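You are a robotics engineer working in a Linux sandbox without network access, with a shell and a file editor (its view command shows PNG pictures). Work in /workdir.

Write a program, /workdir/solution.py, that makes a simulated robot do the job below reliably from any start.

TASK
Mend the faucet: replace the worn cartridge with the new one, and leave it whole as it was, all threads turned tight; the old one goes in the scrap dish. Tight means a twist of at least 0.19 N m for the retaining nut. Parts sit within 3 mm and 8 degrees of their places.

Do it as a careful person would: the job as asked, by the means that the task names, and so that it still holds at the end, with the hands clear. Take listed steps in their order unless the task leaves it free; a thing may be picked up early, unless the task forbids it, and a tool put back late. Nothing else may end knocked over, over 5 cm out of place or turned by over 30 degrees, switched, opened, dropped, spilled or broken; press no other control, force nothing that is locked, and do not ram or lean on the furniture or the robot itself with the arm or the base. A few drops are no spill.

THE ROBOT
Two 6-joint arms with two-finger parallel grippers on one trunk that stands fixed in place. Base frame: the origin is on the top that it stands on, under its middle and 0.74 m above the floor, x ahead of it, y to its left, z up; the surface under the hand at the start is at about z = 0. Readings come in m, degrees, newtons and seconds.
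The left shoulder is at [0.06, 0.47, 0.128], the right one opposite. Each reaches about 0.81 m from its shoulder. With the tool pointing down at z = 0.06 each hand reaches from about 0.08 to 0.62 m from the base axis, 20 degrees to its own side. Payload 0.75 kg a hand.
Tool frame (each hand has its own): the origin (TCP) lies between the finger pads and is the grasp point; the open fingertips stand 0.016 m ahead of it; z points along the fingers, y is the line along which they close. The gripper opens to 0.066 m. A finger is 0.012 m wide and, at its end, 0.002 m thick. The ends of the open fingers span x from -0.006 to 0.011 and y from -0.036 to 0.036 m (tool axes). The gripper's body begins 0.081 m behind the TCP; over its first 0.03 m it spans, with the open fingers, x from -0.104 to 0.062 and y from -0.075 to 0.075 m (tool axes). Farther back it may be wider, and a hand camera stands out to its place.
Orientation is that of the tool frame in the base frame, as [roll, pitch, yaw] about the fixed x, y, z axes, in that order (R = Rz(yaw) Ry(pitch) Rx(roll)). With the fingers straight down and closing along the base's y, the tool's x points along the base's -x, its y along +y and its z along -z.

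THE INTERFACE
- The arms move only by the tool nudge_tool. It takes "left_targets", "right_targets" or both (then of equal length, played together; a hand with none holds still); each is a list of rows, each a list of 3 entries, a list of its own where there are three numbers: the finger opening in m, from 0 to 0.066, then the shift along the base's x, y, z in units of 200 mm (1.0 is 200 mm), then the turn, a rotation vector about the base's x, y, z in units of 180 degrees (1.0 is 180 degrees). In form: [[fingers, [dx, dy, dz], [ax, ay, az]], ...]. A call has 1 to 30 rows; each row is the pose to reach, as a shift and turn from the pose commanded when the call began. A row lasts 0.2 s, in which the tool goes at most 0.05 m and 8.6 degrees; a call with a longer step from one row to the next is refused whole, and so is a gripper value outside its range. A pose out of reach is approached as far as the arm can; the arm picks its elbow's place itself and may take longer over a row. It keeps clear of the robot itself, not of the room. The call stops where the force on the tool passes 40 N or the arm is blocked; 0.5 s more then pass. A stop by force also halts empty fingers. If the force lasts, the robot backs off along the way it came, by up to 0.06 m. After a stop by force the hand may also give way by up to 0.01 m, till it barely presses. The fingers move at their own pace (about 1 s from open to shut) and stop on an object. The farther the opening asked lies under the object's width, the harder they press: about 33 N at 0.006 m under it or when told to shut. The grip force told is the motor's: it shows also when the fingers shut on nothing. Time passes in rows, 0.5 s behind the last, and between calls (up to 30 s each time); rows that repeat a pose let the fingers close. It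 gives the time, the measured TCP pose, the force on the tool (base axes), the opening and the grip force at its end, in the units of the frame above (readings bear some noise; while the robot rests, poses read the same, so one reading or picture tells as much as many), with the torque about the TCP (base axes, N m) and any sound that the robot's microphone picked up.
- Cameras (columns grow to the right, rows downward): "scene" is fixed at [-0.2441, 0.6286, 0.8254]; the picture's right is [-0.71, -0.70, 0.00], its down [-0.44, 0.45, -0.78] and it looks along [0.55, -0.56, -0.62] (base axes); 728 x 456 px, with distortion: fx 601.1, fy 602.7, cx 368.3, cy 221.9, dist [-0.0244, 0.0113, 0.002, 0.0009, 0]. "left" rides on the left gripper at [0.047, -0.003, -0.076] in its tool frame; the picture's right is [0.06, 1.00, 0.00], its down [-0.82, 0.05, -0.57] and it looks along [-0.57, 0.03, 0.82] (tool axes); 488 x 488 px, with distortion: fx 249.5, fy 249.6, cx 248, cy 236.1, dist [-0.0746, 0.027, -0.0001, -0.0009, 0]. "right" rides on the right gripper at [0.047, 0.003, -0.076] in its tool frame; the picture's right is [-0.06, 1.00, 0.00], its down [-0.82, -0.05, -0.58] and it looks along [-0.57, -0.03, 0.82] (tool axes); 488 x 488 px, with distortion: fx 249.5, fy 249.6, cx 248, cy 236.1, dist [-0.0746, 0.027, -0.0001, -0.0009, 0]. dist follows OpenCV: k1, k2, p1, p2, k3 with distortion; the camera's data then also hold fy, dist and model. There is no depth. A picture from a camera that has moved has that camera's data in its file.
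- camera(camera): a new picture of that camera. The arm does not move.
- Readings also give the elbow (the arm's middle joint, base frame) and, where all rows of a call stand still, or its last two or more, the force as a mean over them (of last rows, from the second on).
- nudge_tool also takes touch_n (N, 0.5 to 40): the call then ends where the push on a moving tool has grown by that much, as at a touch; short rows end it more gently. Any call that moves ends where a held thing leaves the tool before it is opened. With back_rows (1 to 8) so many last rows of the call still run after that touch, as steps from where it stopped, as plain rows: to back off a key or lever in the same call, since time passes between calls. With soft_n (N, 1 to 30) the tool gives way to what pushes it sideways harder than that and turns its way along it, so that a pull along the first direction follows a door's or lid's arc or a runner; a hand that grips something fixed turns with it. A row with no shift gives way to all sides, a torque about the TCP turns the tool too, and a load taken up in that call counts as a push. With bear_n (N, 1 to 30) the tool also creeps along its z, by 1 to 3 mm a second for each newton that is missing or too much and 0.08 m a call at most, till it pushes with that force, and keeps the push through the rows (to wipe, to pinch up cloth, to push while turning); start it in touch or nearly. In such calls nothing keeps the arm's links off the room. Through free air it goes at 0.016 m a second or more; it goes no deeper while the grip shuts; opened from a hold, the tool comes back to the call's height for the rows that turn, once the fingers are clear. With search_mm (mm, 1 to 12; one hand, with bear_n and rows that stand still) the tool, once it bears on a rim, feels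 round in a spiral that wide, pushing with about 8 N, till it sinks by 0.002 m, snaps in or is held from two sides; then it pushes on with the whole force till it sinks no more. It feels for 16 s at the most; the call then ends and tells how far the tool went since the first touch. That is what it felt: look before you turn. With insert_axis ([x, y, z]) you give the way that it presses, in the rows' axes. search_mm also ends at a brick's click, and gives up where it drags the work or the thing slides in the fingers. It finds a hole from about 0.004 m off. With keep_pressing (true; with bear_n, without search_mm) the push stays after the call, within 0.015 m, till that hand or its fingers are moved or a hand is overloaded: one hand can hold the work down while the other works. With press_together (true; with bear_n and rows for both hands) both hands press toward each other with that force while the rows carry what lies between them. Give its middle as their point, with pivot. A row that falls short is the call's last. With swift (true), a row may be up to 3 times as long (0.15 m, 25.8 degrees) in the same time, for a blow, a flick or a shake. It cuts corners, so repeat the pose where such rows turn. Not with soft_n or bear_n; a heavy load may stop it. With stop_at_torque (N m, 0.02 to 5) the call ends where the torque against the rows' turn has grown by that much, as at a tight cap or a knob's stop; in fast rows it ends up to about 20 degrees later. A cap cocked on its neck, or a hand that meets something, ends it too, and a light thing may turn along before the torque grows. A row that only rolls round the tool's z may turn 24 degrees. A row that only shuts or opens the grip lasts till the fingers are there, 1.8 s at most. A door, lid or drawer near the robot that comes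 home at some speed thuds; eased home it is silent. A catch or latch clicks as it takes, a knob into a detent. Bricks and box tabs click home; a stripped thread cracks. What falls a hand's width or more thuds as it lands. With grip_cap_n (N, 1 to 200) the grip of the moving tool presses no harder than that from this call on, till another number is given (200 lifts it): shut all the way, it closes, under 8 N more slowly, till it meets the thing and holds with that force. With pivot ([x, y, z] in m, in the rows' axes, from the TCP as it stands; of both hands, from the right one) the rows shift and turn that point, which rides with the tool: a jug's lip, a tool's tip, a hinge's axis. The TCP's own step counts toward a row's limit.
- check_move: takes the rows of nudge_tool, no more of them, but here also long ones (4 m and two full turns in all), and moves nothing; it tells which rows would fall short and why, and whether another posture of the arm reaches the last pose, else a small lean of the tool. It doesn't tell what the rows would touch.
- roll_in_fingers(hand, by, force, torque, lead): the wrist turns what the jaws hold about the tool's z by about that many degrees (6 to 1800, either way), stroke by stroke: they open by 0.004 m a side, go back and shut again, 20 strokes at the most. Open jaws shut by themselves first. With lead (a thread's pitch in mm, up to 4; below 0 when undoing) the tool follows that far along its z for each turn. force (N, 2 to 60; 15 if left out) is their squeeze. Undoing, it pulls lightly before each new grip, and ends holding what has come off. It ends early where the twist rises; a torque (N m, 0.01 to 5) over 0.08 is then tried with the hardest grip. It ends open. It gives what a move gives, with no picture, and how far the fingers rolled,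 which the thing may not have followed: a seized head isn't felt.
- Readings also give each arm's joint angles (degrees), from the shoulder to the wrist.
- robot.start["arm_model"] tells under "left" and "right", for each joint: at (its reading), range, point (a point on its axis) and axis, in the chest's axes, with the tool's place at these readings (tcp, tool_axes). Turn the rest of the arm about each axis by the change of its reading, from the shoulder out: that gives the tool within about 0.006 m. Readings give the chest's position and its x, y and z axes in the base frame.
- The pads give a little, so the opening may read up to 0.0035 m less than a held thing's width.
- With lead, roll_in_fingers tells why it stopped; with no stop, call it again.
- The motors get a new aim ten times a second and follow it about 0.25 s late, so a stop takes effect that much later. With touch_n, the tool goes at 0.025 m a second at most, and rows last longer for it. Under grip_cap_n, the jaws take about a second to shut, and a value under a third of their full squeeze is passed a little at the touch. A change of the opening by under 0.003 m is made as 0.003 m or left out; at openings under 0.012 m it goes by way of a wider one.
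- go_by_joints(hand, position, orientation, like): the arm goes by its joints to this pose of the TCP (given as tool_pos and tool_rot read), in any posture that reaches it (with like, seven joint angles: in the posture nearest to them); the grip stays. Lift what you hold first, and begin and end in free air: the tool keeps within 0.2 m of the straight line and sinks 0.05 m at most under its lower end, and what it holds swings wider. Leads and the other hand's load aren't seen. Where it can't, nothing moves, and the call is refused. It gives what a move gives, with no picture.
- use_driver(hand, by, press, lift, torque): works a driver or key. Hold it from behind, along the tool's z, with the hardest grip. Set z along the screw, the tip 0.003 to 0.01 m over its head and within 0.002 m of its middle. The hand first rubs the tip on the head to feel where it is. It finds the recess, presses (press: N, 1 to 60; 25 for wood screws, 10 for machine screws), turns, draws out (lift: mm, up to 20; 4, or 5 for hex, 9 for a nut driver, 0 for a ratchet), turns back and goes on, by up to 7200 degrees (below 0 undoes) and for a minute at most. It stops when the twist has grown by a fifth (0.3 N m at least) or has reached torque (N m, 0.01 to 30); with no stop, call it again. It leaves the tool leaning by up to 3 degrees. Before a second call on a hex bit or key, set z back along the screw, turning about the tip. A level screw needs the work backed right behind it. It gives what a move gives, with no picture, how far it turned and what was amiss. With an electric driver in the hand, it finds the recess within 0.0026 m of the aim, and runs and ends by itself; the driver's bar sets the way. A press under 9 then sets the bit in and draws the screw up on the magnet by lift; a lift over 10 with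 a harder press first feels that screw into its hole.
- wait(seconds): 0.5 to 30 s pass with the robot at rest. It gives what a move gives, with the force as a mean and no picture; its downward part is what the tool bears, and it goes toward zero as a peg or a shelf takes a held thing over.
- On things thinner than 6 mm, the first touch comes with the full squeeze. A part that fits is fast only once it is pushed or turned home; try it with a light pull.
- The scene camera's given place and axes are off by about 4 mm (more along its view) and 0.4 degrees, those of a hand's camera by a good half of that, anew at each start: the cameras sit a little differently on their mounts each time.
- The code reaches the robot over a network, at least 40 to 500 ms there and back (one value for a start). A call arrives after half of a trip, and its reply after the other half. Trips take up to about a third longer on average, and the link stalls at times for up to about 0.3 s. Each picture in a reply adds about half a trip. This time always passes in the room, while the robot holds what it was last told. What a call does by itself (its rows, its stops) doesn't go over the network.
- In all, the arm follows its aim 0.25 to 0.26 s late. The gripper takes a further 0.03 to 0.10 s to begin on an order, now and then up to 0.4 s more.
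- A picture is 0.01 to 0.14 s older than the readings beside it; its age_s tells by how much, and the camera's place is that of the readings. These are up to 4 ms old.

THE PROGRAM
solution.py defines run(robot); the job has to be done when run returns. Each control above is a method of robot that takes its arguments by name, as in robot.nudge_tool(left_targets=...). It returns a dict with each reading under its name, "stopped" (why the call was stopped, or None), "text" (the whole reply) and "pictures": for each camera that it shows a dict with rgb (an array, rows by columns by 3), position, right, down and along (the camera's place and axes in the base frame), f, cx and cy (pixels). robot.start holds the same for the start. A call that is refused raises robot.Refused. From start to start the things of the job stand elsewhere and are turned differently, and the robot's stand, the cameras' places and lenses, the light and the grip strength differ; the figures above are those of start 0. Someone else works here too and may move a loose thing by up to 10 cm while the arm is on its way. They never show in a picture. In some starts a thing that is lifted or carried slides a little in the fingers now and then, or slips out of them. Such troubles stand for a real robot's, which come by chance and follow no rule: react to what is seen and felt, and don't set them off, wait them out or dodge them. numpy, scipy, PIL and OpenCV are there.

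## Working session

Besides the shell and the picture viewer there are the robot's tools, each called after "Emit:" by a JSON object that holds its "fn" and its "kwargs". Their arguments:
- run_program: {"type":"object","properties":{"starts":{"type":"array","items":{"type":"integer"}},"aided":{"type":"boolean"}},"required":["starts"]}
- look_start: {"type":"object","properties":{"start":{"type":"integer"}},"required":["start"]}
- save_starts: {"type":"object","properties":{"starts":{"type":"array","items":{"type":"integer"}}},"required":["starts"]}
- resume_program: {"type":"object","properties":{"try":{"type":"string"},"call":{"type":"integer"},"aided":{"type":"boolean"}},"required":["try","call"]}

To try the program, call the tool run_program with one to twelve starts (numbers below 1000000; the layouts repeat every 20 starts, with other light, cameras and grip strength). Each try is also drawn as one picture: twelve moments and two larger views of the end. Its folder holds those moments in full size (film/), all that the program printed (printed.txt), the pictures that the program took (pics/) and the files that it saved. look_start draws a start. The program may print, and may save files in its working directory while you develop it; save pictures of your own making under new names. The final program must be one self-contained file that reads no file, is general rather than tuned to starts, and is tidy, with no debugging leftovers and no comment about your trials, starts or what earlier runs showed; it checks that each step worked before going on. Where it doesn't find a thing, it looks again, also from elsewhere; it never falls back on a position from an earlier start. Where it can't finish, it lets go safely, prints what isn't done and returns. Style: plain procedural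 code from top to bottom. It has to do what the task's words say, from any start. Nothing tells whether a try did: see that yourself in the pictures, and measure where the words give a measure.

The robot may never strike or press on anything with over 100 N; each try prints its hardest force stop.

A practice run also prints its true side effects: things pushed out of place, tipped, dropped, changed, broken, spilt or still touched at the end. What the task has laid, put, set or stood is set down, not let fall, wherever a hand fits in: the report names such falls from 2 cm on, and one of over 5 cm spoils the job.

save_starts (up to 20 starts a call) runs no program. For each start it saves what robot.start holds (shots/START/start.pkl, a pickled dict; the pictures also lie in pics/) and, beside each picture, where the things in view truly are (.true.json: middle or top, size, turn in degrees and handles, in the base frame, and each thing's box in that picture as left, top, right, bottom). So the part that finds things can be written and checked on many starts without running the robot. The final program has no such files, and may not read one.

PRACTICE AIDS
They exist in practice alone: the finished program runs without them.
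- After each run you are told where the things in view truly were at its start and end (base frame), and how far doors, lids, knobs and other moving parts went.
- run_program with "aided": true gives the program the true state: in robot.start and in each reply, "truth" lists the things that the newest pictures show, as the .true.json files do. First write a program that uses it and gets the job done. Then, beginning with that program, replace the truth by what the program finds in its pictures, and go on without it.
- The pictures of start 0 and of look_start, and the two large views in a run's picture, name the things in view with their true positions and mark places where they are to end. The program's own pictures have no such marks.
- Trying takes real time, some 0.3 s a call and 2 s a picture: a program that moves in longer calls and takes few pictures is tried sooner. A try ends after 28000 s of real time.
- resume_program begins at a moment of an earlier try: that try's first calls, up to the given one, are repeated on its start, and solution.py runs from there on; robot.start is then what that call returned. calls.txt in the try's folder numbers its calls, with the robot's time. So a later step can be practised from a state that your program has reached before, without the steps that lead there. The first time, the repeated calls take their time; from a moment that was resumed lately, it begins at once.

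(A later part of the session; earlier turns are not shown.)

```bash
cd /workdir/dev; wc -l src/*.py; cat src/10_base.py src/30_travel.py
```

```text
  357 src/10_base.py
   85 src/20_vision.py
  145 src/25_things.py
  103 src/30_travel.py
  136 src/35_seeing.py
  176 src/40_handling.py
   91 src/45_nut.py
  166 src/50_job.py
 1259 total
"""Replaces the faucet's worn cartridge with the new one.

Each hand first calibrates its arm from its own pictures. The right hand takes the faucet apart
and puts it together again; the left one brings the new cartridge into the right one's reach.
Things are found by matching their edges in the hand cameras' pictures. Lengths are in metres.
"""
import cv2
import numpy as np
from scipy.optimize import least_squares
from scipy.spatial.transform import Rotation

UP = np.array([0.0, 0.0, 1.0])
JOINTS = [0, 1, 3, 4, 5, 6]                              # the readings that belong to real joints
BAND = np.radians([0.30, 0.48, 0.45, 0.09, 0.12, 0.28])  # how far friction lets each joint trail
GIVE = np.radians([0.30, 0.24, 0.24, 0.0, 0.0, 0.0])     # how far each joint yields to one N m
WRIST = 0.2                                              # from the TCP back to the wrist
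REACH = 0.59                                             # from the shoulder to the wrist, at most
ELBOW = 0.085                                            # how far the upper arm may lean toward a side wall
OPEN = 0.066


# ---------------------------------------------------------------- poses: (rotation matrix, place)

def turn(vector):
    return cv2.Rodrigues(np.asarray(vector, float))[0]


def turn_between(new, old):
    return Rotation.from_matrix(new @ old.T).as_rotvec()


def yawed(yaw):
    return turn(UP * np.radians(yaw))


def yaw_of(rot):
    return np.degrees(np.arctan2(rot[1, 0], rot[0, 0]))


def tilt_of(rot):
    return np.degrees(np.arccos(np.clip(rot[2, 2], -1, 1)))


def down(yaw, lean=0.0):
    """Fingers down, the camera looking toward yaw; lean swings the fingers that way."""
    return yawed(yaw) @ turn([0, -np.radians(lean), 0]) @ np.diag([-1.0, 1.0, -1.0])


def chain(outer, inner):
    return outer[0] @ inner[0], outer[1] + outer[0] @ inner[1]


def undo(pose):
    return pose[0].T, -pose[0].T @ pose[1]


def raised(pose, height):
    return pose[0], pose[1] + UP * height


def square_up(matrix):
    u, _, v = np.linalg.svd(matrix)
    return u @ v


# ---------------------------------------------------------------- the arm's geometry

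def read_pose(reply, hand):
    rot = Rotation.from_euler("xyz", reply[hand + "_tool_rot"], degrees=True).as_matrix()
    return rot, np.array(reply[hand + "_tool_pos"], float)


def camera_pose(picture):
    axes = np.array([picture["right"], picture["down"], picture["along"]]).T
    return square_up(axes), np.array(picture["position"], float)


def make_arm(robot, hand):
    """All that is known of one arm and of what it has seen, in its own calibrated frame."""
    start = robot.start
    model, chest = start["arm_model"][hand], np.array(start["chest position"])
    axes = np.array(model["axis"])[JOINTS]
    arm = dict(robot=robot, hand=hand, axes=axes / np.linalg.norm(axes, axis=1, keepdims=True),
               points=np.array(model["point"])[JOINTS] + chest, at=np.radians(model["at"])[JOINTS],
               limits=np.radians(model["range"])[JOINTS], tcp=np.array(model["tcp"]) + chest,
               tool=square_up(np.array(model["tool_axes"]).T),
               camera=chain(undo(read_pose(start, hand)), camera_pose(start["pictures"][hand])),
               offset=np.zeros(6), mount=np.zeros(6), sag=np.zeros(6), table=0.0,
               opening=OPEN, push=0.0, held=None, stack={}, things={}, shunned=[])
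    note(arm, start)
    arm["aim"] = arm["q"] + sag(arm, arm["q"])
    return arm


def forward(arm, q):
    """The tool's pose at these joint angles, and the Jacobian."""
    rot, pos, axes, points = np.eye(3), np.zeros(3), [], []
    for axis, point, angle in zip(arm["axes"], arm["points"], q - arm["at"]):
        axes.append(rot @ axis)
        points.append(rot @ point + pos)
        rot = rot @ turn(axis * angle)
        pos = points[-1] - rot @ point
    tcp = rot @ arm["tcp"] + pos
    return rot @ arm["tool"], tcp, np.vstack([np.cross(axes, tcp - np.array(points)).T, np.array(axes).T])


def inverse(arm, pose, q):
    """Joint angles near q that give the pose, or None."""
    for _ in range(60):
        rot, pos, jacobian = forward(arm, q)
        miss = np.r_[pose[1] - pos, turn_between(pose[0], rot)]
        if np.abs(miss).max() < 1e-6:
            return q
        step = np.linalg.solve(jacobian.T @ jacobian + 1e-6 * np.eye(6), jacobian.T @ miss)
        q = q + step / max(1.0, np.abs(step).max() / 0.4)
    return None


def stretch(arm, rot, pos):
    """The wrist's distance from the shoulder."""
    return np.linalg.norm(pos - WRIST * rot[..., 2] - arm["points"][1], axis=-1)


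def posture(arm, rot, pos):
    """Roughly, the shoulder's two angles and the elbow's angle at a tool pose."""
    way, length = pos - WRIST * rot[:, 2] - arm["points"][1], stretch(arm, rot, pos)
    bend = np.arccos(min(length / 0.606, 1))
    return np.arctan2(way[1], way[0]) * arm["axes"][0][2], np.arccos(way[2] / length) - bend - 0.18, 2 * bend + 0.19


def elbow_out(q):
    """How far the upper arm leans out beside the shoulder."""
    return -0.306 * np.sin(q[0]) * np.sin(q[1])


def within_reach(arm, pose):
    """The pose, with the fingers leaning outward if it is too far off or bends the wrist too much, and inward if it is too near."""
    rot, pos = pose
    side = np.cross(pos - arm["points"][0], UP) / np.hypot(*(pos - arm["points"][0])[:2])
    for _ in range(60):
        q = posture(arm, rot, pos)
        forearm = turn(arm["axes"][0] * q[0]) @ [np.sin(q[1] + q[2]), 0, np.cos(q[1] + q[2])]
        lean = int(stretch(arm, rot, pos) > REACH + 0.005 or forearm @ rot[:, 2] < -0.37) - int(q[1] < 0 and elbow_out(q) > ELBOW)
        if not lean:
            break
        rot = turn(side * 0.015 * lean) @ rot
    return rot, pos


def in_range(arm, q, margin):
    return q is not None and (abs(q - arm["offset"] - arm["limits"].mean(1)) < np.ptp(arm["limits"], axis=1) / 2 - margin).all()


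def solve(arm, pose):
    """The true joint angles for a pose, with the elbow up and the wrist bent down, or None."""
    q = np.r_[posture(arm, *pose), 0.0, 0.0, 0.0]
    rot, _, jacobian = forward(arm, q)
    (x, y, z), axes = rot.T @ pose[0][:, 2], rot.T @ jacobian[3:]
    q[3:5] = np.arctan2(y * axes[1, 4], x * axes[1, 4]) * axes[2, 3], np.arctan2(np.hypot(x, y), z)
    q[5] = np.radians(yaw_of(forward(arm, q)[0].T @ pose[0])) * axes[2, 5]
    q = inverse(arm, pose, q)
    return q if in_range(arm, q, 0.15) and q[4] > 0.25 else None


def note(arm, reply):
    """Keeps a reply; the pose in it is read more finely than the joints."""
    q = np.radians(reply[arm["hand"] + "_joint angles"])[JOINTS]
    exact = inverse(arm, read_pose(reply, arm["hand"]), q)
    arm["reply"], arm["q"] = reply, q if exact is None else exact
    return reply


def reading(arm, name):
    return arm["reply"][arm["hand"] + "_" + name]


def joints(arm):
    return arm["q"] + arm["offset"]


def tool(arm):
    return forward(arm, joints(arm))[:2]


# ---------------------------------------------------------------- moving

def sag(arm, q):
    """How far the command has to lead the joints to bear the arm's weight."""
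    reach = np.hypot(*(forward(arm, q)[1] - arm["points"][0])[:2])
    return arm["sag"] + np.radians([0, -0.65 - 3.5 * (reach - 0.33), -0.45, 0, 0, 0])


def play(arm, path, free=True, push=0.0, hold=0, **options):
    """Runs through true joint angles, each led by its friction, pushing down with push newtons.

    In free air, what the joints still miss corrects the sag. Tells whether the path was run whole;
    a stop that wasn't asked for is a mishap, and so is the loss of what the hand holds.
    """
    if not all(in_range(arm, q, 0.06) for q in path):
        raise RuntimeError("a place is out of the %s arm's reach" % arm["hand"])
    for first in range(0, len(path), 27):
        part = [q - arm["offset"] for q in path[first:first + 27]]
        start, (rot0, pos0, jacobian), rows = arm["q"], forward(arm, arm["aim"]), []
        leads = BAND * np.clip(np.gradient([start] + part, axis=0)[1:] * len(part) / np.radians(0.1), -1, 1)
        for q, lead, force in zip(part, leads, np.linspace(arm["push"], push, len(part) + 1)[1:]):
            aim = q + sag(arm, q) + lead - GIVE * jacobian[2] * force
            rot, pos, _ = forward(arm, aim)
            rows.append(np.r_[(pos - pos0) / 0.2, turn_between(rot, rot0) / np.pi])
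        lead_in = int(max(np.linalg.norm(rows[0][:3]) / 0.23, np.linalg.norm(rows[0][3:]) / 0.045))
        rows = [rows[0] * (i + 1) / (lead_in + 1) for i in range(lead_in)] + rows + rows[-1:] * hold
        targets = [[arm["opening"], row[:3].tolist(), row[3:].tolist()] for row in rows]
        stop = note(arm, arm["robot"].nudge_tool(**{arm["hand"] + "_targets": targets}, **options))["stopped"]
        arm["aim"], arm["push"] = (arm["q"], 0.0) if stop else (aim, push)
        if arm["held"] and reading(arm, "width") < arm["width"] - 0.003:
            raise RuntimeError("the %s slipped in the fingers" % arm["held"])
        if stop and not options:
            raise RuntimeError("the %s arm was stopped (%s)" % (arm["hand"], stop))
        if stop:
            return False
        if free:
            went, slack = arm["q"] - start, aim - arm["q"] - sag(arm, arm["q"])
            slid = (went * lead > 0) & (abs(went) > np.radians(0.15))
            change = np.where(slid, 0.4 * (slack - lead), 0.7 * (slack - np.clip(slack, -BAND, BAND)))
            arm["sag"] = arm["sag"] + np.clip(change, -0.015, 0.015)
    return True


def move(arm, pose, step=0.02, free=True):
    """Moves the tool along a straight line, step metres a row."""
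    rot0, pos0 = tool(arm)
    spin = turn_between(pose[0], rot0)
    count = int(max(np.linalg.norm(pose[1] - pos0) / step, np.linalg.norm(spin) / np.radians(6))) + 1
    path = [joints(arm)]
    while len(path) <= count and path[-1] is not None:
        part = len(path) / count
        path.append(inverse(arm, within_reach(arm, (turn(spin * part) @ rot0, pos0 + (pose[1] - pos0) * part)), path[-1]))
    play(arm, path[1:], free)


def sweep(arm, start, end):
    """Evenly spaced joint angles from start to end, near enough to each other for rows."""
    if end is None:
        raise RuntimeError("a place is out of the %s arm's reach" % arm["hand"])
    poses = [forward(arm, q) for q in np.linspace(start, end, 9)]
    pace = max(max(np.linalg.norm(b[1] - a[1]) / 0.03, np.linalg.norm(turn_between(b[0], a[0])) / np.radians(7))
               for a, b in zip(poses, poses[1:]))
    return list(np.linspace(start, end, int(8 * pace) + 2)[1:])


def settle(arm, pose, within=0.0008):
    """Works the tool onto a nearby pose; joints that would only stick are left alone."""
    weight = np.array([1, 1, 0.5, 0.05, 0.05, 0.05])
    for _ in range(5):
        q = joints(arm)
        rot, pos, jacobian = forward(arm, q)
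        miss = np.r_[pose[1] - pos, turn_between(pose[0], rot)]
        if np.linalg.norm(miss[:2]) < within and abs(miss[2]) < 2 * within and np.linalg.norm(miss[3:]) < 20 * within:
            return
        if np.linalg.norm(miss[:3]) > 0.012:
            raise RuntimeError("something is in the %s hand's way" % arm["hand"])
        loose = abs(np.linalg.solve(jacobian, miss)) > np.radians([0.2, 0.3, 0.35, 0, 0, 0.4])
        q[loose] += np.linalg.lstsq(jacobian[:, loose] * weight[:, None], miss * weight, rcond=None)[0]
        play(arm, [q], hold=1)


def fingers(arm, opening):
    """Opens or shuts the fingers and tells their width."""
    arm["opening"] = opening
    note(arm, arm["robot"].nudge_tool(**{arm["hand"] + "_targets": [[opening, [0, 0, 0], [0, 0, 0]]] * 3}))
    return reading(arm, "width")


# ---------------------------------------------------------------- pictures and calibration

def look(arm):
    picture = arm["robot"].camera(camera=arm["hand"])["pictures"][arm["hand"]]
    exact = inverse(arm, chain(camera_pose(picture), undo(arm["camera"])), arm["q"])
    view = dict(rgb=picture["rgb"], q=arm["q"] if exact is None else exact,
                dist=np.array(picture.get("dist", np.zeros(5)), float),
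                lens=np.array([[picture["f"], 0, picture["cx"]], [0, picture.get("fy", picture["f"]), picture["cy"]], [0, 0, 1]]))
    view["rot"], view["pos"] = true_camera(arm, view["q"])
    return view


def true_camera(arm, q):
    rot, pos = arm["camera"]
    return chain(forward(arm, q + arm["offset"]), (rot @ turn(arm["mount"][:3]), pos + arm["mount"][3:]))


def project(view, points):
    local = (points - view["pos"]) @ view["rot"]
    k1, k2, p1, p2, k3 = view["dist"]
    depth = np.maximum(local[..., 2], 1e-3)
    x, y = local[..., 0] / depth, local[..., 1] / depth
    r = np.minimum(x * x + y * y, 3.0)
    gain = 1 + r * (k1 + r * (k2 + r * k3))
    flat = np.stack([x * gain + 2 * p1 * x * y + p2 * (r + 2 * x * x), y * gain + 2 * p2 * x * y + p1 * (r + 2 * y * y)], -1)
    return flat * view["lens"].diagonal()[:2] + view["lens"][:2, 2]


def camera_rays(view, pixels):
    pixels = np.asarray(pixels, float).reshape(-1, 1, 2)
    flat = cv2.undistortPointsIter(pixels, view["lens"], view["dist"], None, None, (3, 20, 1e-8)).reshape(-1, 2)
    rays = np.c_[flat, np.ones(len(flat))]
    return rays / np.linalg.norm(rays, axis=1, keepdims=True)


def match_views(views):
    """Pairs of rays that show the same spot: first view, second view, first ray, second ray."""
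    bright = np.median([view["rgb"].max(2) for view in views], 0)
    no_fingers = cv2.erode((bright > 0.45 * np.percentile(bright, 75)).astype(np.uint8), np.ones((9, 9)))
    sift = cv2.SIFT_create(2000, contrastThreshold=0.01, enable_precise_upscale=True)
    found, pairs = [], []
    for view in views:
        spots, codes = sift.detectAndCompute(cv2.cvtColor(view["rgb"], cv2.COLOR_RGB2GRAY), no_fingers)
        found.append((camera_rays(view, [spot.pt for spot in spots]), np.sqrt(codes / codes.sum(1, keepdims=True))))
    for i, (rays_a, codes_a) in enumerate(found):
        for j, (rays_b, codes_b) in enumerate(found[:i]):
            gap = np.sqrt(np.maximum(2 - 2 * codes_a @ codes_b.T, 0))
            best, two = gap.argmin(1), np.partition(gap, 1, axis=1)
            a = np.flatnonzero((two[:, 0] < 0.75 * two[:, 1]) & (gap.argmin(0)[best] == np.arange(len(best))))
            pairs.append(np.c_[np.full(len(a), i), np.full(len(a), j), rays_a[a], rays_b[best[a]]])
    pairs = np.vstack(pairs)
    return pairs[:, 0].astype(int), pairs[:, 1].astype(int), pairs[:, 2:5], pairs[:, 5:]


def calibrate(arm, views):
    """Fits the joints' offsets, the camera's mount and the table's height to overlapping views."""
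    first, second, rays_a, rays_b = match_views(views)

    def misses(x):
        arm["offset"], arm["mount"], arm["table"] = np.r_[0, x[:5]], x[5:11], x[11]
        rot, pos = map(np.array, zip(*[true_camera(arm, view["q"]) for view in views]))
        a, b = np.einsum("nij,nj->ni", rot[first], rays_a), np.einsum("nij,nj->ni", rot[second], rays_b)
        base = pos[second] - pos[first]
        plane_a, plane_b = np.cross(base, a), np.cross(base, b)
        across = (plane_a * b).sum(1) / np.sqrt((plane_a ** 2).sum(1) + (plane_b ** 2).sum(1))
        spot = pos[first] + a * (x[11] - pos[first, 2:]) / np.minimum(a[:, 2:], -0.05) - pos[second]
        along = (np.cross(b, spot) * plane_b).sum(1) / np.linalg.norm(spot, axis=1) / np.linalg.norm(plane_b, axis=1)
        return 250 * across, 180 * along, np.maximum(a[:, 2], b[:, 2]) < -0.5

    spread = np.r_[np.radians([0.7, 0.7, 4, 0.7, 4, 0.25, 0.25, 0.25]), 0.002, 0.002, 0.002, 0.01]
    x = np.zeros(12)
    for scale, flat in [(4, 0), (2, 0), (1, 0), (0.5, 0), (0.4, 4), (0.4, 2), (0.4, 1), (0.3, 0.6), (0.3, 0.4), (0.3, 0.4)]:
        across, along, steep = misses(x)
        weight = 1 / (1 + (across / scale) ** 2 / 4)
        on_table = steep * weight / (1 + (along / flat) ** 2 / 4) / flat if flat else 0 * weight

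        def cost(y):
            across, along, _ = misses(y * spread)
            return np.r_[across * weight / scale / 2, along * on_table / 2, y]

        x = least_squares(cost, x / spread, max_nfev=4).x * spread
    across, along, steep = misses(x)
    for view in views:
        view["rot"], view["pos"] = true_camera(arm, view["q"])
    return int((abs(across) < 0.7).sum()), int((steep & (abs(across) < 0.7) & (abs(along) < 0.8)).sum())


# ---------------------------------------------------------------- keeping clear

MARGIN = 0.02        # the gap that is kept where there is room for it
TIGHT = -0.005       # the least gap there may be; the balls are by that much bigger than the hand


def distance(arm, points, names, floor=-1.0, discs=0.0):
    """How far points, or level discs around them, are from the named things, as far as these are taller than floor."""
    least = np.ones(points.shape[:-1])
    for name in names:
        rot, pos = pose_of(arm, name)
        local = (points - pos) @ rot
        for x, y, length, width, rounding, top in BOXES[name]:
            if top > floor:
                aside = np.linalg.norm(np.maximum(abs(local[..., :2] - [x, y]) - [length, width], 0), axis=-1) - rounding - discs
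                beyond = np.maximum(local[..., 2] - top, -local[..., 2] * (name in SEATS))
                least = np.minimum(least, np.hypot(np.maximum(aside, 0), np.maximum(beyond, 0)))
    return least


def clearance(arm, poses, skip=(), floor=-1.0, opening=None):
    """For each tool pose, the least gap from the forearm, the hand and its load to what is taller than floor and isn't in skip."""
    half = BALLS[:, :3] + np.outer(BALLS[:, 4], [0, max(arm["opening"] if opening is None else opening, reading(arm, "width")), 0])
    points, balls, discs = np.vstack([half, half * [1, -1, 1]]), np.tile(BALLS[:, 3], (len(poses), 2)), np.zeros(2 * len(half))
    rots, places = map(np.array, zip(*poses))
    if arm["held"]:
        rot, pos = arm["in hand"]
        rims = np.array([[x, y, z, radius] for x, y, _, _, radius, top in BOXES[arm["held"]] for z in (0, top)])
        dips = np.outer(np.linalg.norm((rots @ rot)[:, :2, 2], axis=1), rims[:, 3])
        points, balls, discs = np.vstack([points, rims[:, :3] @ rot.T + pos]), np.c_[balls, dips], np.r_[discs, rims[:, 3]]
    wrists, half_way = places - WRIST * rots[..., 2], np.minimum(stretch(arm, rots, places) / 2, 0.3)
    elbows = (wrists + arm["points"][1]) / 2 + np.outer(np.sqrt(0.303 ** 2 - half_way ** 2), UP)
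    points = np.hstack([points @ np.swapaxes(rots, 1, 2) + places[:, None], np.linspace(wrists, elbows, 7, axis=1)[:, 1:5]])
    gaps = distance(arm, points, {*arm["things"], *arm["stack"]} - set(skip), floor, np.pad(discs, (0, 4)))
    return (gaps - np.pad(balls, [(0, 0), (0, 4)], constant_values=0.028)).min(1)


def room(arm, pose, skip=(), floor=-1.0, opening=None):
    """The least gap at a tool pose; -1 where the arm can't take the pose."""
    gap = min(clearance(arm, [pose], skip, floor, opening)[0], 2 * (ELBOW - elbow_out(posture(arm, *pose))))
    q = solve(arm, pose) if gap > TIGHT and stretch(arm, *pose) < REACH else None
    return -1.0 if q is None else min(gap, 0.05 * (np.pi - abs(q[5])))


def route(arm, pose):
    """The lowest safe way across to over a pose, as the tool pose to rise to and joint angles, or None."""
    here, plans = tool(arm), []
    for height in max(here[1][2], pose[1][2]) + np.arange(0, 0.3, 0.015):
        over_here, over_there = [within_reach(arm, (rot, np.r_[pos[:2], height])) for rot, pos in (here, pose)]
        start, end = inverse(arm, over_here, joints(arm)), solve(arm, over_there)
        if height > 0.36 or start is None or end is None:
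            break
        for corner in ((start + end) / 2, np.r_[start[:5], end[5]], np.r_[end[:5], start[5]]):
            path = sweep(arm, start, corner) + sweep(arm, corner, end)
            gap = clearance(arm, [forward(arm, q)[:2] for q in [start] + path]).min()
            plans.append((min(gap, 3 * (ELBOW + 0.009 - max(map(elbow_out, path))), MARGIN), -len(plans), over_here, path))
        if max(plans)[0] == MARGIN:
            break
    if plans and max(plans)[0] > min(0.003, clearance(arm, [here], floor=0.5)[0] - 0.003):
        return max(plans)[2:]


def travel(arm, pose):
    """Takes the tool to a pose: straight up, across, and straight down; by way of an open place if there is no direct way."""
    stops = (own_side(arm, 0.3, y, z, 30, 0) for z in (0.16, 0.22, 0.28) for y in (-0.25, -0.4))
    detours = ([stop] for stop in stops if room(arm, stop) > MARGIN and route(arm, stop)
               and route(dict(arm, q=solve(arm, stop) - arm["offset"]), pose))
    for goal in ([] if route(arm, pose) else next(detours, [])) + [pose]:
        over_here, path = route(arm, goal) or (None, None)
        if not path:
            raise RuntimeError("the %s hand finds no free way" % arm["hand"])
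        if over_here[1][2] > tool(arm)[1][2] + 0.004:
            move(arm, over_here)
        play(arm, path)
        if over_here[1][2] > goal[1][2] + 0.004:
            move(arm, goal)


def roomiest(options, gap, enough, what):
    """The first option whose gap is enough, or else the one with the widest gap."""
    best, widest = None, TIGHT
    for option in options:
        width = gap(option)
        if width > widest:
            best, widest = option, width
        if width >= enough:
            break
    if best is None:
        raise RuntimeError("there is no room " + what)
    return best


def bearing(arm, pos):
    """The direction from the shoulder to a place."""
    return np.degrees(np.arctan2(*(pos - arm["points"][0])[1::-1]))


def own_side(arm, x, y, z, yaw, lean):
    """A pose given for the right hand, mirrored if it is the left one's."""
    side = -np.sign(arm["points"][0][1])
    return down(side * yaw, lean), np.array([x, side * y, z])
```

```bash
cd /workdir/dev; cat src/40_handling.py src/45_nut.py src/50_job.py
```

```text
# ---------------------------------------------------------------- taking and putting

# How far over its seat a part is lined up, and how far over it the part may stop and still count as on it.
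ENTRY = {"cartridge": 0.028, "ring": 0.024, "nut": 0.03, "shroud": 0.035, "handle": 0.025}
SEATED = {"cartridge": 0.008, "ring": 0.008, "nut": 0.003, "shroud": 0.004, "handle": 0.008}


def grip_room(arm, name, pose, grip):
    """The room for a grip on a part at this pose and, if the grip is a straight one, on the faucet too."""
    hand, faucet = chain(pose, grip["pose"]), ["faucet", name, *arm["stack"]]
    skip = faucet if pose[1][2] > arm["table"] + 0.09 else [name]
    if hand[0][2, 2] > -0.4 or clearance(arm, [hand], skip, opening=grip["opening"])[0] < TIGHT:
        return -1.0
    here = room(arm, hand, skip, ground(arm, pose[1]), grip["opening"])
    return min(here, room(arm, chain(seat(arm, name), grip["pose"]), faucet)) if grip["straight"] else here


def room_to_go_on(arm, name, pose):
    """The room for a straight grip on an upright part, or for a grip that brings a fallen one a quarter turn nearer to upright."""
    tilt = 90 * round(tilt_of(pose[0]) / 90)
    options = [grip for grip in SLANTED[name] if grip["lean"] in (tilt - 35, 55 - tilt)] if tilt else STRAIGHT[name]
    return max(grip_room(arm, name, pose, grip) for grip in options)


def choose_grip(arm, name, options):
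    """The handiest grip that has room; among slanted ones of one lean, that is where the wrist bends least."""
    pose = pose_of(arm, name)
    easy = pose[0].T @ down(bearing(arm, pose[1]), 15)
    if not options[0]["straight"]:
        options = sorted(options, key=lambda grip: (list(LEANS).index(grip["lean"]), np.linalg.norm(grip["pose"][0] - easy)))
    return roomiest(options, lambda grip: (grip_room(arm, name, pose, grip) - TIGHT) / 4 ** abs(LEANS[grip["lean"]] / 90) + TIGHT,
                    MARGIN, "to take the " + name)


def over(arm, name, pose):
    """The pose, raised till the fingers and what they hold are well above a thing."""
    hangs = np.linalg.norm(arm["in hand"][1]) if arm["held"] else 0.016
    return within_reach(arm, raised(pose, max(top_of(arm, name) + hangs + MARGIN + 0.002 - pose[1][2], 0.03)))


def straddle(arm, name, options):
    """Brings the open fingers down around a part."""
    def around():
        return chain(pose_of(arm, name), arm["grip"]["pose"])

    def viewpoint():
        arm["grip"] = choose_grip(arm, name, options)
        arm["opening"] = arm["grip"]["opening"]
        return over(arm, thing, around())

    thing = "faucet" if name in arm["stack"] else name
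    view = visit(arm, thing, viewpoint)
    move(arm, over(arm, thing, around()))
    move(arm, around(), step=0.008)
    if not sight(arm, thing, [view, look(arm)], 0.001):
        raise RuntimeError("the %s isn't between the fingers" % name)
    settle(arm, around())


def shut_on(arm, name):
    arm["width"] = fingers(arm, 0)
    if abs(arm["width"] - arm["grip"]["width"]) > 0.003:
        raise RuntimeError("the fingers don't shut on the " + name)


def note_grip(arm, name):
    """Notes how a part that is still in its place sits in the shut fingers."""
    (rot, pos), pose = tool(arm), pose_of(arm, name)
    if name == "cartridge" and arm["grip"]["straight"]:
        pose = yawed((yaw_of(rot) - yaw_of(pose[0]) + 90) % 180 - 90) @ pose[0], pose[1]
    seen, score = fit([look(arm)], edges_of(name, pose[0]), pose, [0.001, 0.001, 0.001 * (name in arm["stack"]), 0, 0, 0.03 * (name == "handle")])
    arm["held"], arm["in hand"] = name, chain(undo((rot, pos)), seen if score > 0.3 else pose)
    arm["stack"].pop(name, None)
    arm["things"].pop(name, None)


def check_grip(arm, view):
    """Measures anew how the held part sits in the fingers, in which it may have slid."""
    hand, name = tool(arm), arm["held"]
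    pose, score = fit([view], EDGES[name], chain(hand, arm["in hand"]), [0.002, 0.001, 0.004, 0, 0, 0.02 * (name == "handle")], hand[0])
    if score > 0.3:
        arm["in hand"] = chain(undo(hand), pose)


def let_go(arm, opening):
    """Takes the push off the hand, then opens it."""
    arm["held"] = None
    play(arm, [joints(arm)], free=False)
    fingers(arm, opening)


def lift_clear(arm, name=None):
    """Rises slowly and straight till the hand and its load are above a thing, or above the faucet if they are on it."""
    place = tool(arm)[1]
    on_faucet = off_axis(arm, place) < 0.04 and place[2] > arm["table"] + 0.11
    move(arm, over(arm, name or ("faucet" if on_faucet else "table"), tool(arm)), step=0.006)


def pick(arm, name, kind=STRAIGHT):
    """Takes a part from where it is and lifts it."""
    straddle(arm, name, kind[name])
    if name == "nut" and name in arm["stack"]:
        unscrew(arm)
    shut_on(arm, name)
    note_grip(arm, name)
    lift_clear(arm)


def lower(arm, pose, press):
    """Lowers the held part toward a pose till the arm trails by press; tells how far above the pose that is."""
    goal = chain(pose, undo(arm["in hand"]))
    height = tool(arm)[1][2] - goal[1][2]
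    for aim in np.linspace(height, -press - 0.001, int(height / 0.008) + 3)[1:]:
        move(arm, raised(goal, aim), step=0.003, free=False)
        height = tool(arm)[1][2] - goal[1][2]
        if height - aim > press:
            break
    return height


def set_down(arm, pose, on="table"):
    """Puts the held part down at a pose and withdraws the hand."""
    name, goal = arm["held"], chain(pose, undo(arm["in hand"]))
    travel(arm, over(arm, on, goal))
    move(arm, raised(goal, 0.01), step=0.008)
    if lower(arm, pose, 0.003) > 0.012:
        arm["shunned"].append(pose[1])
        raise RuntimeError("something is in the way of the " + name)
    arm["things"][name] = pose[0], np.r_[chain(tool(arm), arm["in hand"])[1][:2], pose[1][2]]
    let_go(arm, arm["grip"]["opening"])
    lift_clear(arm, name)


def stands(arm, places, turns):
    """Poses for the held part at these places, as upright as the grip allows, with the tool turned so far from the arm's direction."""
    hand, tilt = arm["in hand"][0].T, LEANS[arm["grip"]["lean"]]
    rot = turn([0, np.radians(tilt), 0]) @ yawed(np.degrees(np.arctan2(hand[0, 1], hand[1, 1])))
    return [(yawed(bearing(arm, place) + by) @ rot, place + UP * foot_height(arm["held"], tilt)) for place in places for by in turns]


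def free_places(arm):
    """Places on the table, but not in the dish, the nearest to the hand first."""
    places = untried(arm, grid([0.3, 0, arm["table"]], 0.44, 0.02), 0.08)
    places = places[(abs(places[:, 0] - 0.3) < 0.21) & (ground(arm, places) == 0)]
    return places[np.argsort(np.linalg.norm(places - tool(arm)[1], axis=1))]


def standing_room(arm, pose):
    return room(arm, chain(pose, undo(arm["in hand"])), floor=0, opening=OPEN)


def park(arm):
    """Stands the held part on a free place of the table, on the arm's own side and well within its reach."""
    shoulder = arm["points"][0]
    places = [place for place in free_places(arm) if place[1] / shoulder[1] > 0.32 and np.linalg.norm(place - shoulder) < 0.47]
    set_down(arm, roomiest(stands(arm, places, (0, 60, -60, 120, -120)), lambda pose: standing_room(arm, pose), 0.03, "for the " + arm["held"]))


def peek(arm):
    """A pose from which the camera sees the faucet's top past the held part."""
    rot, pos = chain(seat(arm, arm["held"]), undo(arm["in hand"]))
    return over(arm, "faucet", (rot, pos - 0.04 * rot[:, 0]))


def mount(arm):
    """Lowers the held part onto its seat on the faucet and keeps hold of it."""
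    name = arm["held"]
    check_grip(arm, visit(arm, "faucet", lambda: peek(arm)))
    goal = chain(seat(arm, name), undo(arm["in hand"]))
    move(arm, over(arm, "faucet", goal))
    move(arm, raised(goal, ENTRY[name]), step=0.006)
    settle(arm, raised(goal, ENTRY[name]), 0.0005)
    if lower(arm, seat(arm, name), 0.005) > SEATED[name]:
        raise RuntimeError("the %s doesn't go onto its seat" % name)


# ---------------------------------------------------------------- the nut and the handle

PITCH = 0.0015
STROKE = np.radians([-35, 155])    # the wrist's roll at the ends of a stroke; growing, it tightens


def roll(arm, angle, **options):
    """Rolls the wrist alone to an angle."""
    start = joints(arm)
    count = int(abs(angle - start[5]) / np.radians(7.3)) + 1
    return play(arm, np.linspace(start, np.r_[start[:5], angle], count + 1)[1:], free=False, **options)


def stroke_nut(arm, angle, **options):
    """Turns the gripped nut and notes its new height; the circle that the TCP runs shows where its axis truly is."""
    (rot0, pos0), start, faucet = tool(arm), joints(arm)[5], arm["things"]["faucet"]
    whole = roll(arm, angle, **options)
    (rot1, pos1), turned = tool(arm), joints(arm)[5] - start
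    arm["stack"]["nut"] = np.clip(arm["stack"]["nut"] - PITCH * turned / (2 * np.pi), SEATS["nut"], SEATS["nut"] + THREAD)
    if abs(reading(arm, "width") - arm["width"]) > 0.002:
        raise RuntimeError("the fingers slide on the nut")
    if abs(turned) > 2:
        off = np.linalg.solve((rot0 - rot1)[:2, :2], (pos1 - pos0)[:2])
        arm["things"]["faucet"] = faucet[0], np.r_[pos1[:2] + rot1[:2, :2] @ off, faucet[1][2]]
    return whole


def regrip_nut(arm, angle):
    """Rolls the open fingers to an angle and shuts them on the nut."""
    let_go(arm, OPEN)
    rolled = np.r_[joints(arm)[:5], angle]
    goal = down(yaw_of(forward(arm, rolled)[0]) + 180), seat(arm, "nut")[1] + UP * arm["grip"]["pose"][1][2]
    play(arm, sweep(arm, joints(arm), inverse(arm, goal, rolled)))
    settle(arm, goal)
    shut_on(arm, "nut")


def unscrew(arm):
    """Turns the nut back, stroke by stroke, till it is off its thread and follows a light pull."""
    blocked = False
    for _ in range(12):
        if blocked or arm["stack"]["nut"] > SEATS["nut"] + THREAD - 0.0002:
            shut_on(arm, "nut")
            start = tool(arm)
            move(arm, raised(start, 0.011), step=0.003, free=False)
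            rise = tool(arm)[1][2] - start[1][2]
            if rise > 0.005:
                arm["stack"]["nut"] += rise
                return
            move(arm, start, step=0.003, free=False)
        regrip_nut(arm, STROKE[1])
        blocked = not stroke_nut(arm, STROKE[0], **dict(stop_at_torque=0.3) if arm["stack"]["nut"] > SEATS["nut"] else {})
    raise RuntimeError("the nut doesn't come off")


def wring(arm, idle):
    """Turns the nut on in small steps till it resists hard or the pads slide; tells the twist that it has taken."""
    start, twist = tool(arm)[1], 0.0
    for _ in range(8):
        stroke_nut(arm, joints(arm)[5] + np.radians(4), push=5, hold=1)
        twist = max(twist, reading(arm, "moment")[2] - idle)
        if twist > 0.4 or np.linalg.norm((tool(arm)[1] - start)[:2]) > 0.0025:
            break
    return twist


def tighten(arm):
    """Screws the nut down from the start of its thread till the twist is well over the one asked for."""
    idle = [0.15]    # the wrist's own friction, which is read while the nut runs freely
    for _ in range(12):
        regrip_nut(arm, STROKE[0])
        if stroke_nut(arm, STROKE[1], push=5, stop_at_torque=0.2):
            idle.append(reading(arm, "moment")[2])
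        elif joints(arm)[5] < STROKE[1] - 0.4 and wring(arm, np.median(idle)) > 0.25:
            if arm["stack"]["nut"] > SEATS["nut"] + PITCH:
                raise RuntimeError("the nut jams before it is down")
            arm["stack"]["nut"] = SEATS["nut"]
            return
    raise RuntimeError("the nut doesn't get tight")


def snap_on(arm):
    """Pushes the held handle down, harder and harder, till it is heard to snap onto the stem."""
    q = joints(arm)
    for force in range(10, 27, 4):
        play(arm, [q] * 3, free=False, push=force, hold=2)
        if "snap" in str(arm["reply"].get("heard")):
            return
    raise RuntimeError("the handle doesn't snap on")


# ---------------------------------------------------------------- getting a part to the right hand

def go_home(arm):
    travel(arm, own_side(arm, *HOME))


def scrapped(arm, name):
    """Tells whether a part is the worn cartridge and is in the dish."""
    rot, pos = pose_of(arm, name)
    return name == "cartridge" and "spare" in arm["things"] and pos[2] < 0.05 and in_dish(arm, pos + 0.03 * rot[:, 2])


def ready(arm, name):
    """Tells whether a part is on the faucet or in the dish, or stands where a straight grip can take it."""
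    pose = pose_of(arm, name)
    return name in arm["stack"] or scrapped(arm, name) or upright(pose) and room_to_go_on(arm, name, pose) > 0.003


def choose_arm(name, right, left):
    """Tells the left arm what the right one knows, and picks the nearer of the arms that can take a part."""
    left["things"].update({thing: chain(left["from right"], pose) for thing, pose in right["things"].items() if thing not in FIXED})
    left["stack"] = dict(right["stack"])
    return roomiest([right, left] if right["things"][name][1][1] < 0 else [left, right],
                    lambda arm: max(grip_room(arm, name, arm["things"][name], grip) for grip in SLANTED[name]), 0.005, "to take the " + name)


def fetch(arm, name, right):
    """A hand takes a part and puts it down, more upright if it has fallen, where the right hand can go on with it."""
    def gap(pose):
        theirs = chain(undo(arm["from right"]), pose)
        if stretch(right, down(0), theirs[1] + UP * 0.08) > REACH - 0.02 or standing_room(arm, pose) < 0.003:
            return -1.0
        return min(standing_room(arm, pose), room_to_go_on(dict(right, held=None), name, theirs))

    fallen = not upright(arm["things"][name])
    pick(arm, name, SLANTED)
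    turns = (0, 25, -25, 60, -60) + (120, -120, 180) * fallen
    set_down(arm, roomiest(stands(arm, free_places(arm), turns), gap, 0.03, "to put the %s down" % name))
    if fallen and upright(arm["things"][name]):
        arm["things"][name] = spot_loose(arm, [look(arm)], name, arm["things"][name][1], 0.012)[0]


def free_hand(arm):
    """Puts down what the fingers still hold, or else opens them and rises; tells whether it put something down."""
    width, place = reading(arm, "width"), tool(arm)[1]
    if arm["held"] and width > 0.003 and not (width < arm["width"] - 0.003 and off_axis(arm, place) < 0.03):
        arm["width"] = width
        if place[2] < 0.24:
            lift_clear(arm)
        park(arm)
        return True
    if arm["held"]:
        arm["things"][arm["held"]] = np.eye(3), np.r_[place[:2], arm["table"]]
    let_go(arm, OPEN)
    move(arm, raised(tool(arm), max(0.25 - place[2], 0.0)), step=0.008)
    return False


def attempt(step, name, right, left):
    """Runs a step of the right hand with a part, which is fetched first where it lies awkwardly or out of reach.

    After a mishap the hand is freed, the part is searched for and the step begins anew.
    """
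    arm, mishaps, lost = right, 0, False
    for _ in range(12):
        try:
            if lost and not free_hand(arm):
                search(arm, name, wide=mishaps % 3 == 0)
            lost = False
            if arm is left:
                right["things"][name] = chain(undo(left["from right"]), left["things"][name])
                go_home(left)
                arm = right
            if ready(right, name):
                return step(right, name)
            if choose_arm(name, right, left) is left:
                go_home(right)
                arm = left
            fetch(arm, name, right)
        except (RuntimeError, right["robot"].Refused) as trouble:
            print("Mishap: %s." % trouble)
            mishaps, lost = mishaps + 1, True
            if mishaps == 7:
                break
    raise RuntimeError("the tries with the %s keep failing" % name)


# ---------------------------------------------------------------- the job

def look_around(right, left):
    """Each hand looks over its side; the faucet, which both of them see, ties their frames together."""
    swing(left, own_side(left, *HOME))
    right["stack"], views = dict(SEATS), survey(right)
    for name, near in [("faucet", (0.22, -0.07)), ("dish", (0.3, -0.33)), ("card", (0.5, -0.03))]:
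        right["things"][name] = spot(right, views, name, near, 0.16)
    right["things"]["wall behind the card"] = np.eye(3), right["things"]["card"][1]
    swing(right, own_side(right, *HOME))
    views, faucet = survey(left), right["things"]["faucet"]
    places = grid(np.r_[faucet[1][:2], left["table"]], 0.048, 0.008)
    seen = scan(views, EDGES["faucet"], places, 0.008, yaw_of(faucet[0]) + np.arange(-6, 7, 3))[0]
    left["from right"], right["from right"] = chain(seen, undo(faucet)), (np.eye(3), np.zeros(3))
    right["things"]["spare"] = chain(undo(left["from right"]), spot(left, views, "cartridge", (0.28, 0.25), 0.18))
    swing(left, own_side(left, *HOME))


def take_off(arm, name):
    """Takes a part off the faucet and stands it aside."""
    pick(arm, name)
    park(arm)
    if not sight(arm, name, [look(arm)], 0.003):
        raise RuntimeError("the %s doesn't stand where it was put" % name)


def scrap(arm, name):
    """Takes the worn cartridge and stands it in the dish; the new one then goes by its name."""
    def stand():
        rot, pos = arm["things"]["dish"]
        places = pos + np.array(sorted(grid(UP * DISH, 0.015, 0.015), key=np.linalg.norm)) @ rot.T
        return roomiest(stands(arm, places, (0, 45, -45, 90, -90)), lambda pose: standing_room(arm, pose), MARGIN, "over the dish")

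    if not scrapped(arm, name):
        pick(arm, name)
        visit(arm, "dish", lambda: raised(chain(stand(), undo(arm["in hand"])), 0.12))
        set_down(arm, stand(), "dish")
        view = look(arm)
        if not (sight(arm, name, [view], 0.003) and sight(arm, "dish", [view], 0.004) and scrapped(arm, name)):
            raise RuntimeError("the worn cartridge doesn't stand in the dish")
    arm["things"].update(scrap=arm["things"][name], cartridge=arm["things"].pop("spare"))


def put_on(arm, name):
    """Puts a part on the faucet, makes it fast and checks that it shows there."""
    pick(arm, name)
    mount(arm)
    if name == "handle":
        snap_on(arm)
    arm["stack"][name] = SEATS[name] + THREAD * (name == "nut")
    if name == "nut":
        tighten(arm)
    let_go(arm, arm["grip"]["opening"])
    lift_clear(arm)
    if not sight(arm, "faucet", [look(arm)], 0.003):
        raise RuntimeError("the %s doesn't show on the faucet" % name)


def run(robot):
    right, left = make_arm(robot, "right"), make_arm(robot, "left")
    to_do = ([("take the %s off" % name, take_off, name) for name in ("handle", "shroud", "nut", "ring")]
             + [("put the worn cartridge in the dish", scrap, "cartridge")]
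             + [("put the %s on" % name, put_on, name) for name in SEATS])
    try:
        look_around(right, left)
        while to_do:
            attempt(*to_do[0][1:], right, left)
            to_do.pop(0)
        print("The faucet is mended.")
    except Exception as trouble:
        print("Stopped, because %s. Not done: %s." % (trouble, ", ".join(step[0] for step in to_do)))
    for arm in (left, right):
        try:
            free_hand(arm)
            go_home(arm)
        except Exception as trouble:
            print("The %s hand stays where it is, because %s." % (arm["hand"], trouble))
```

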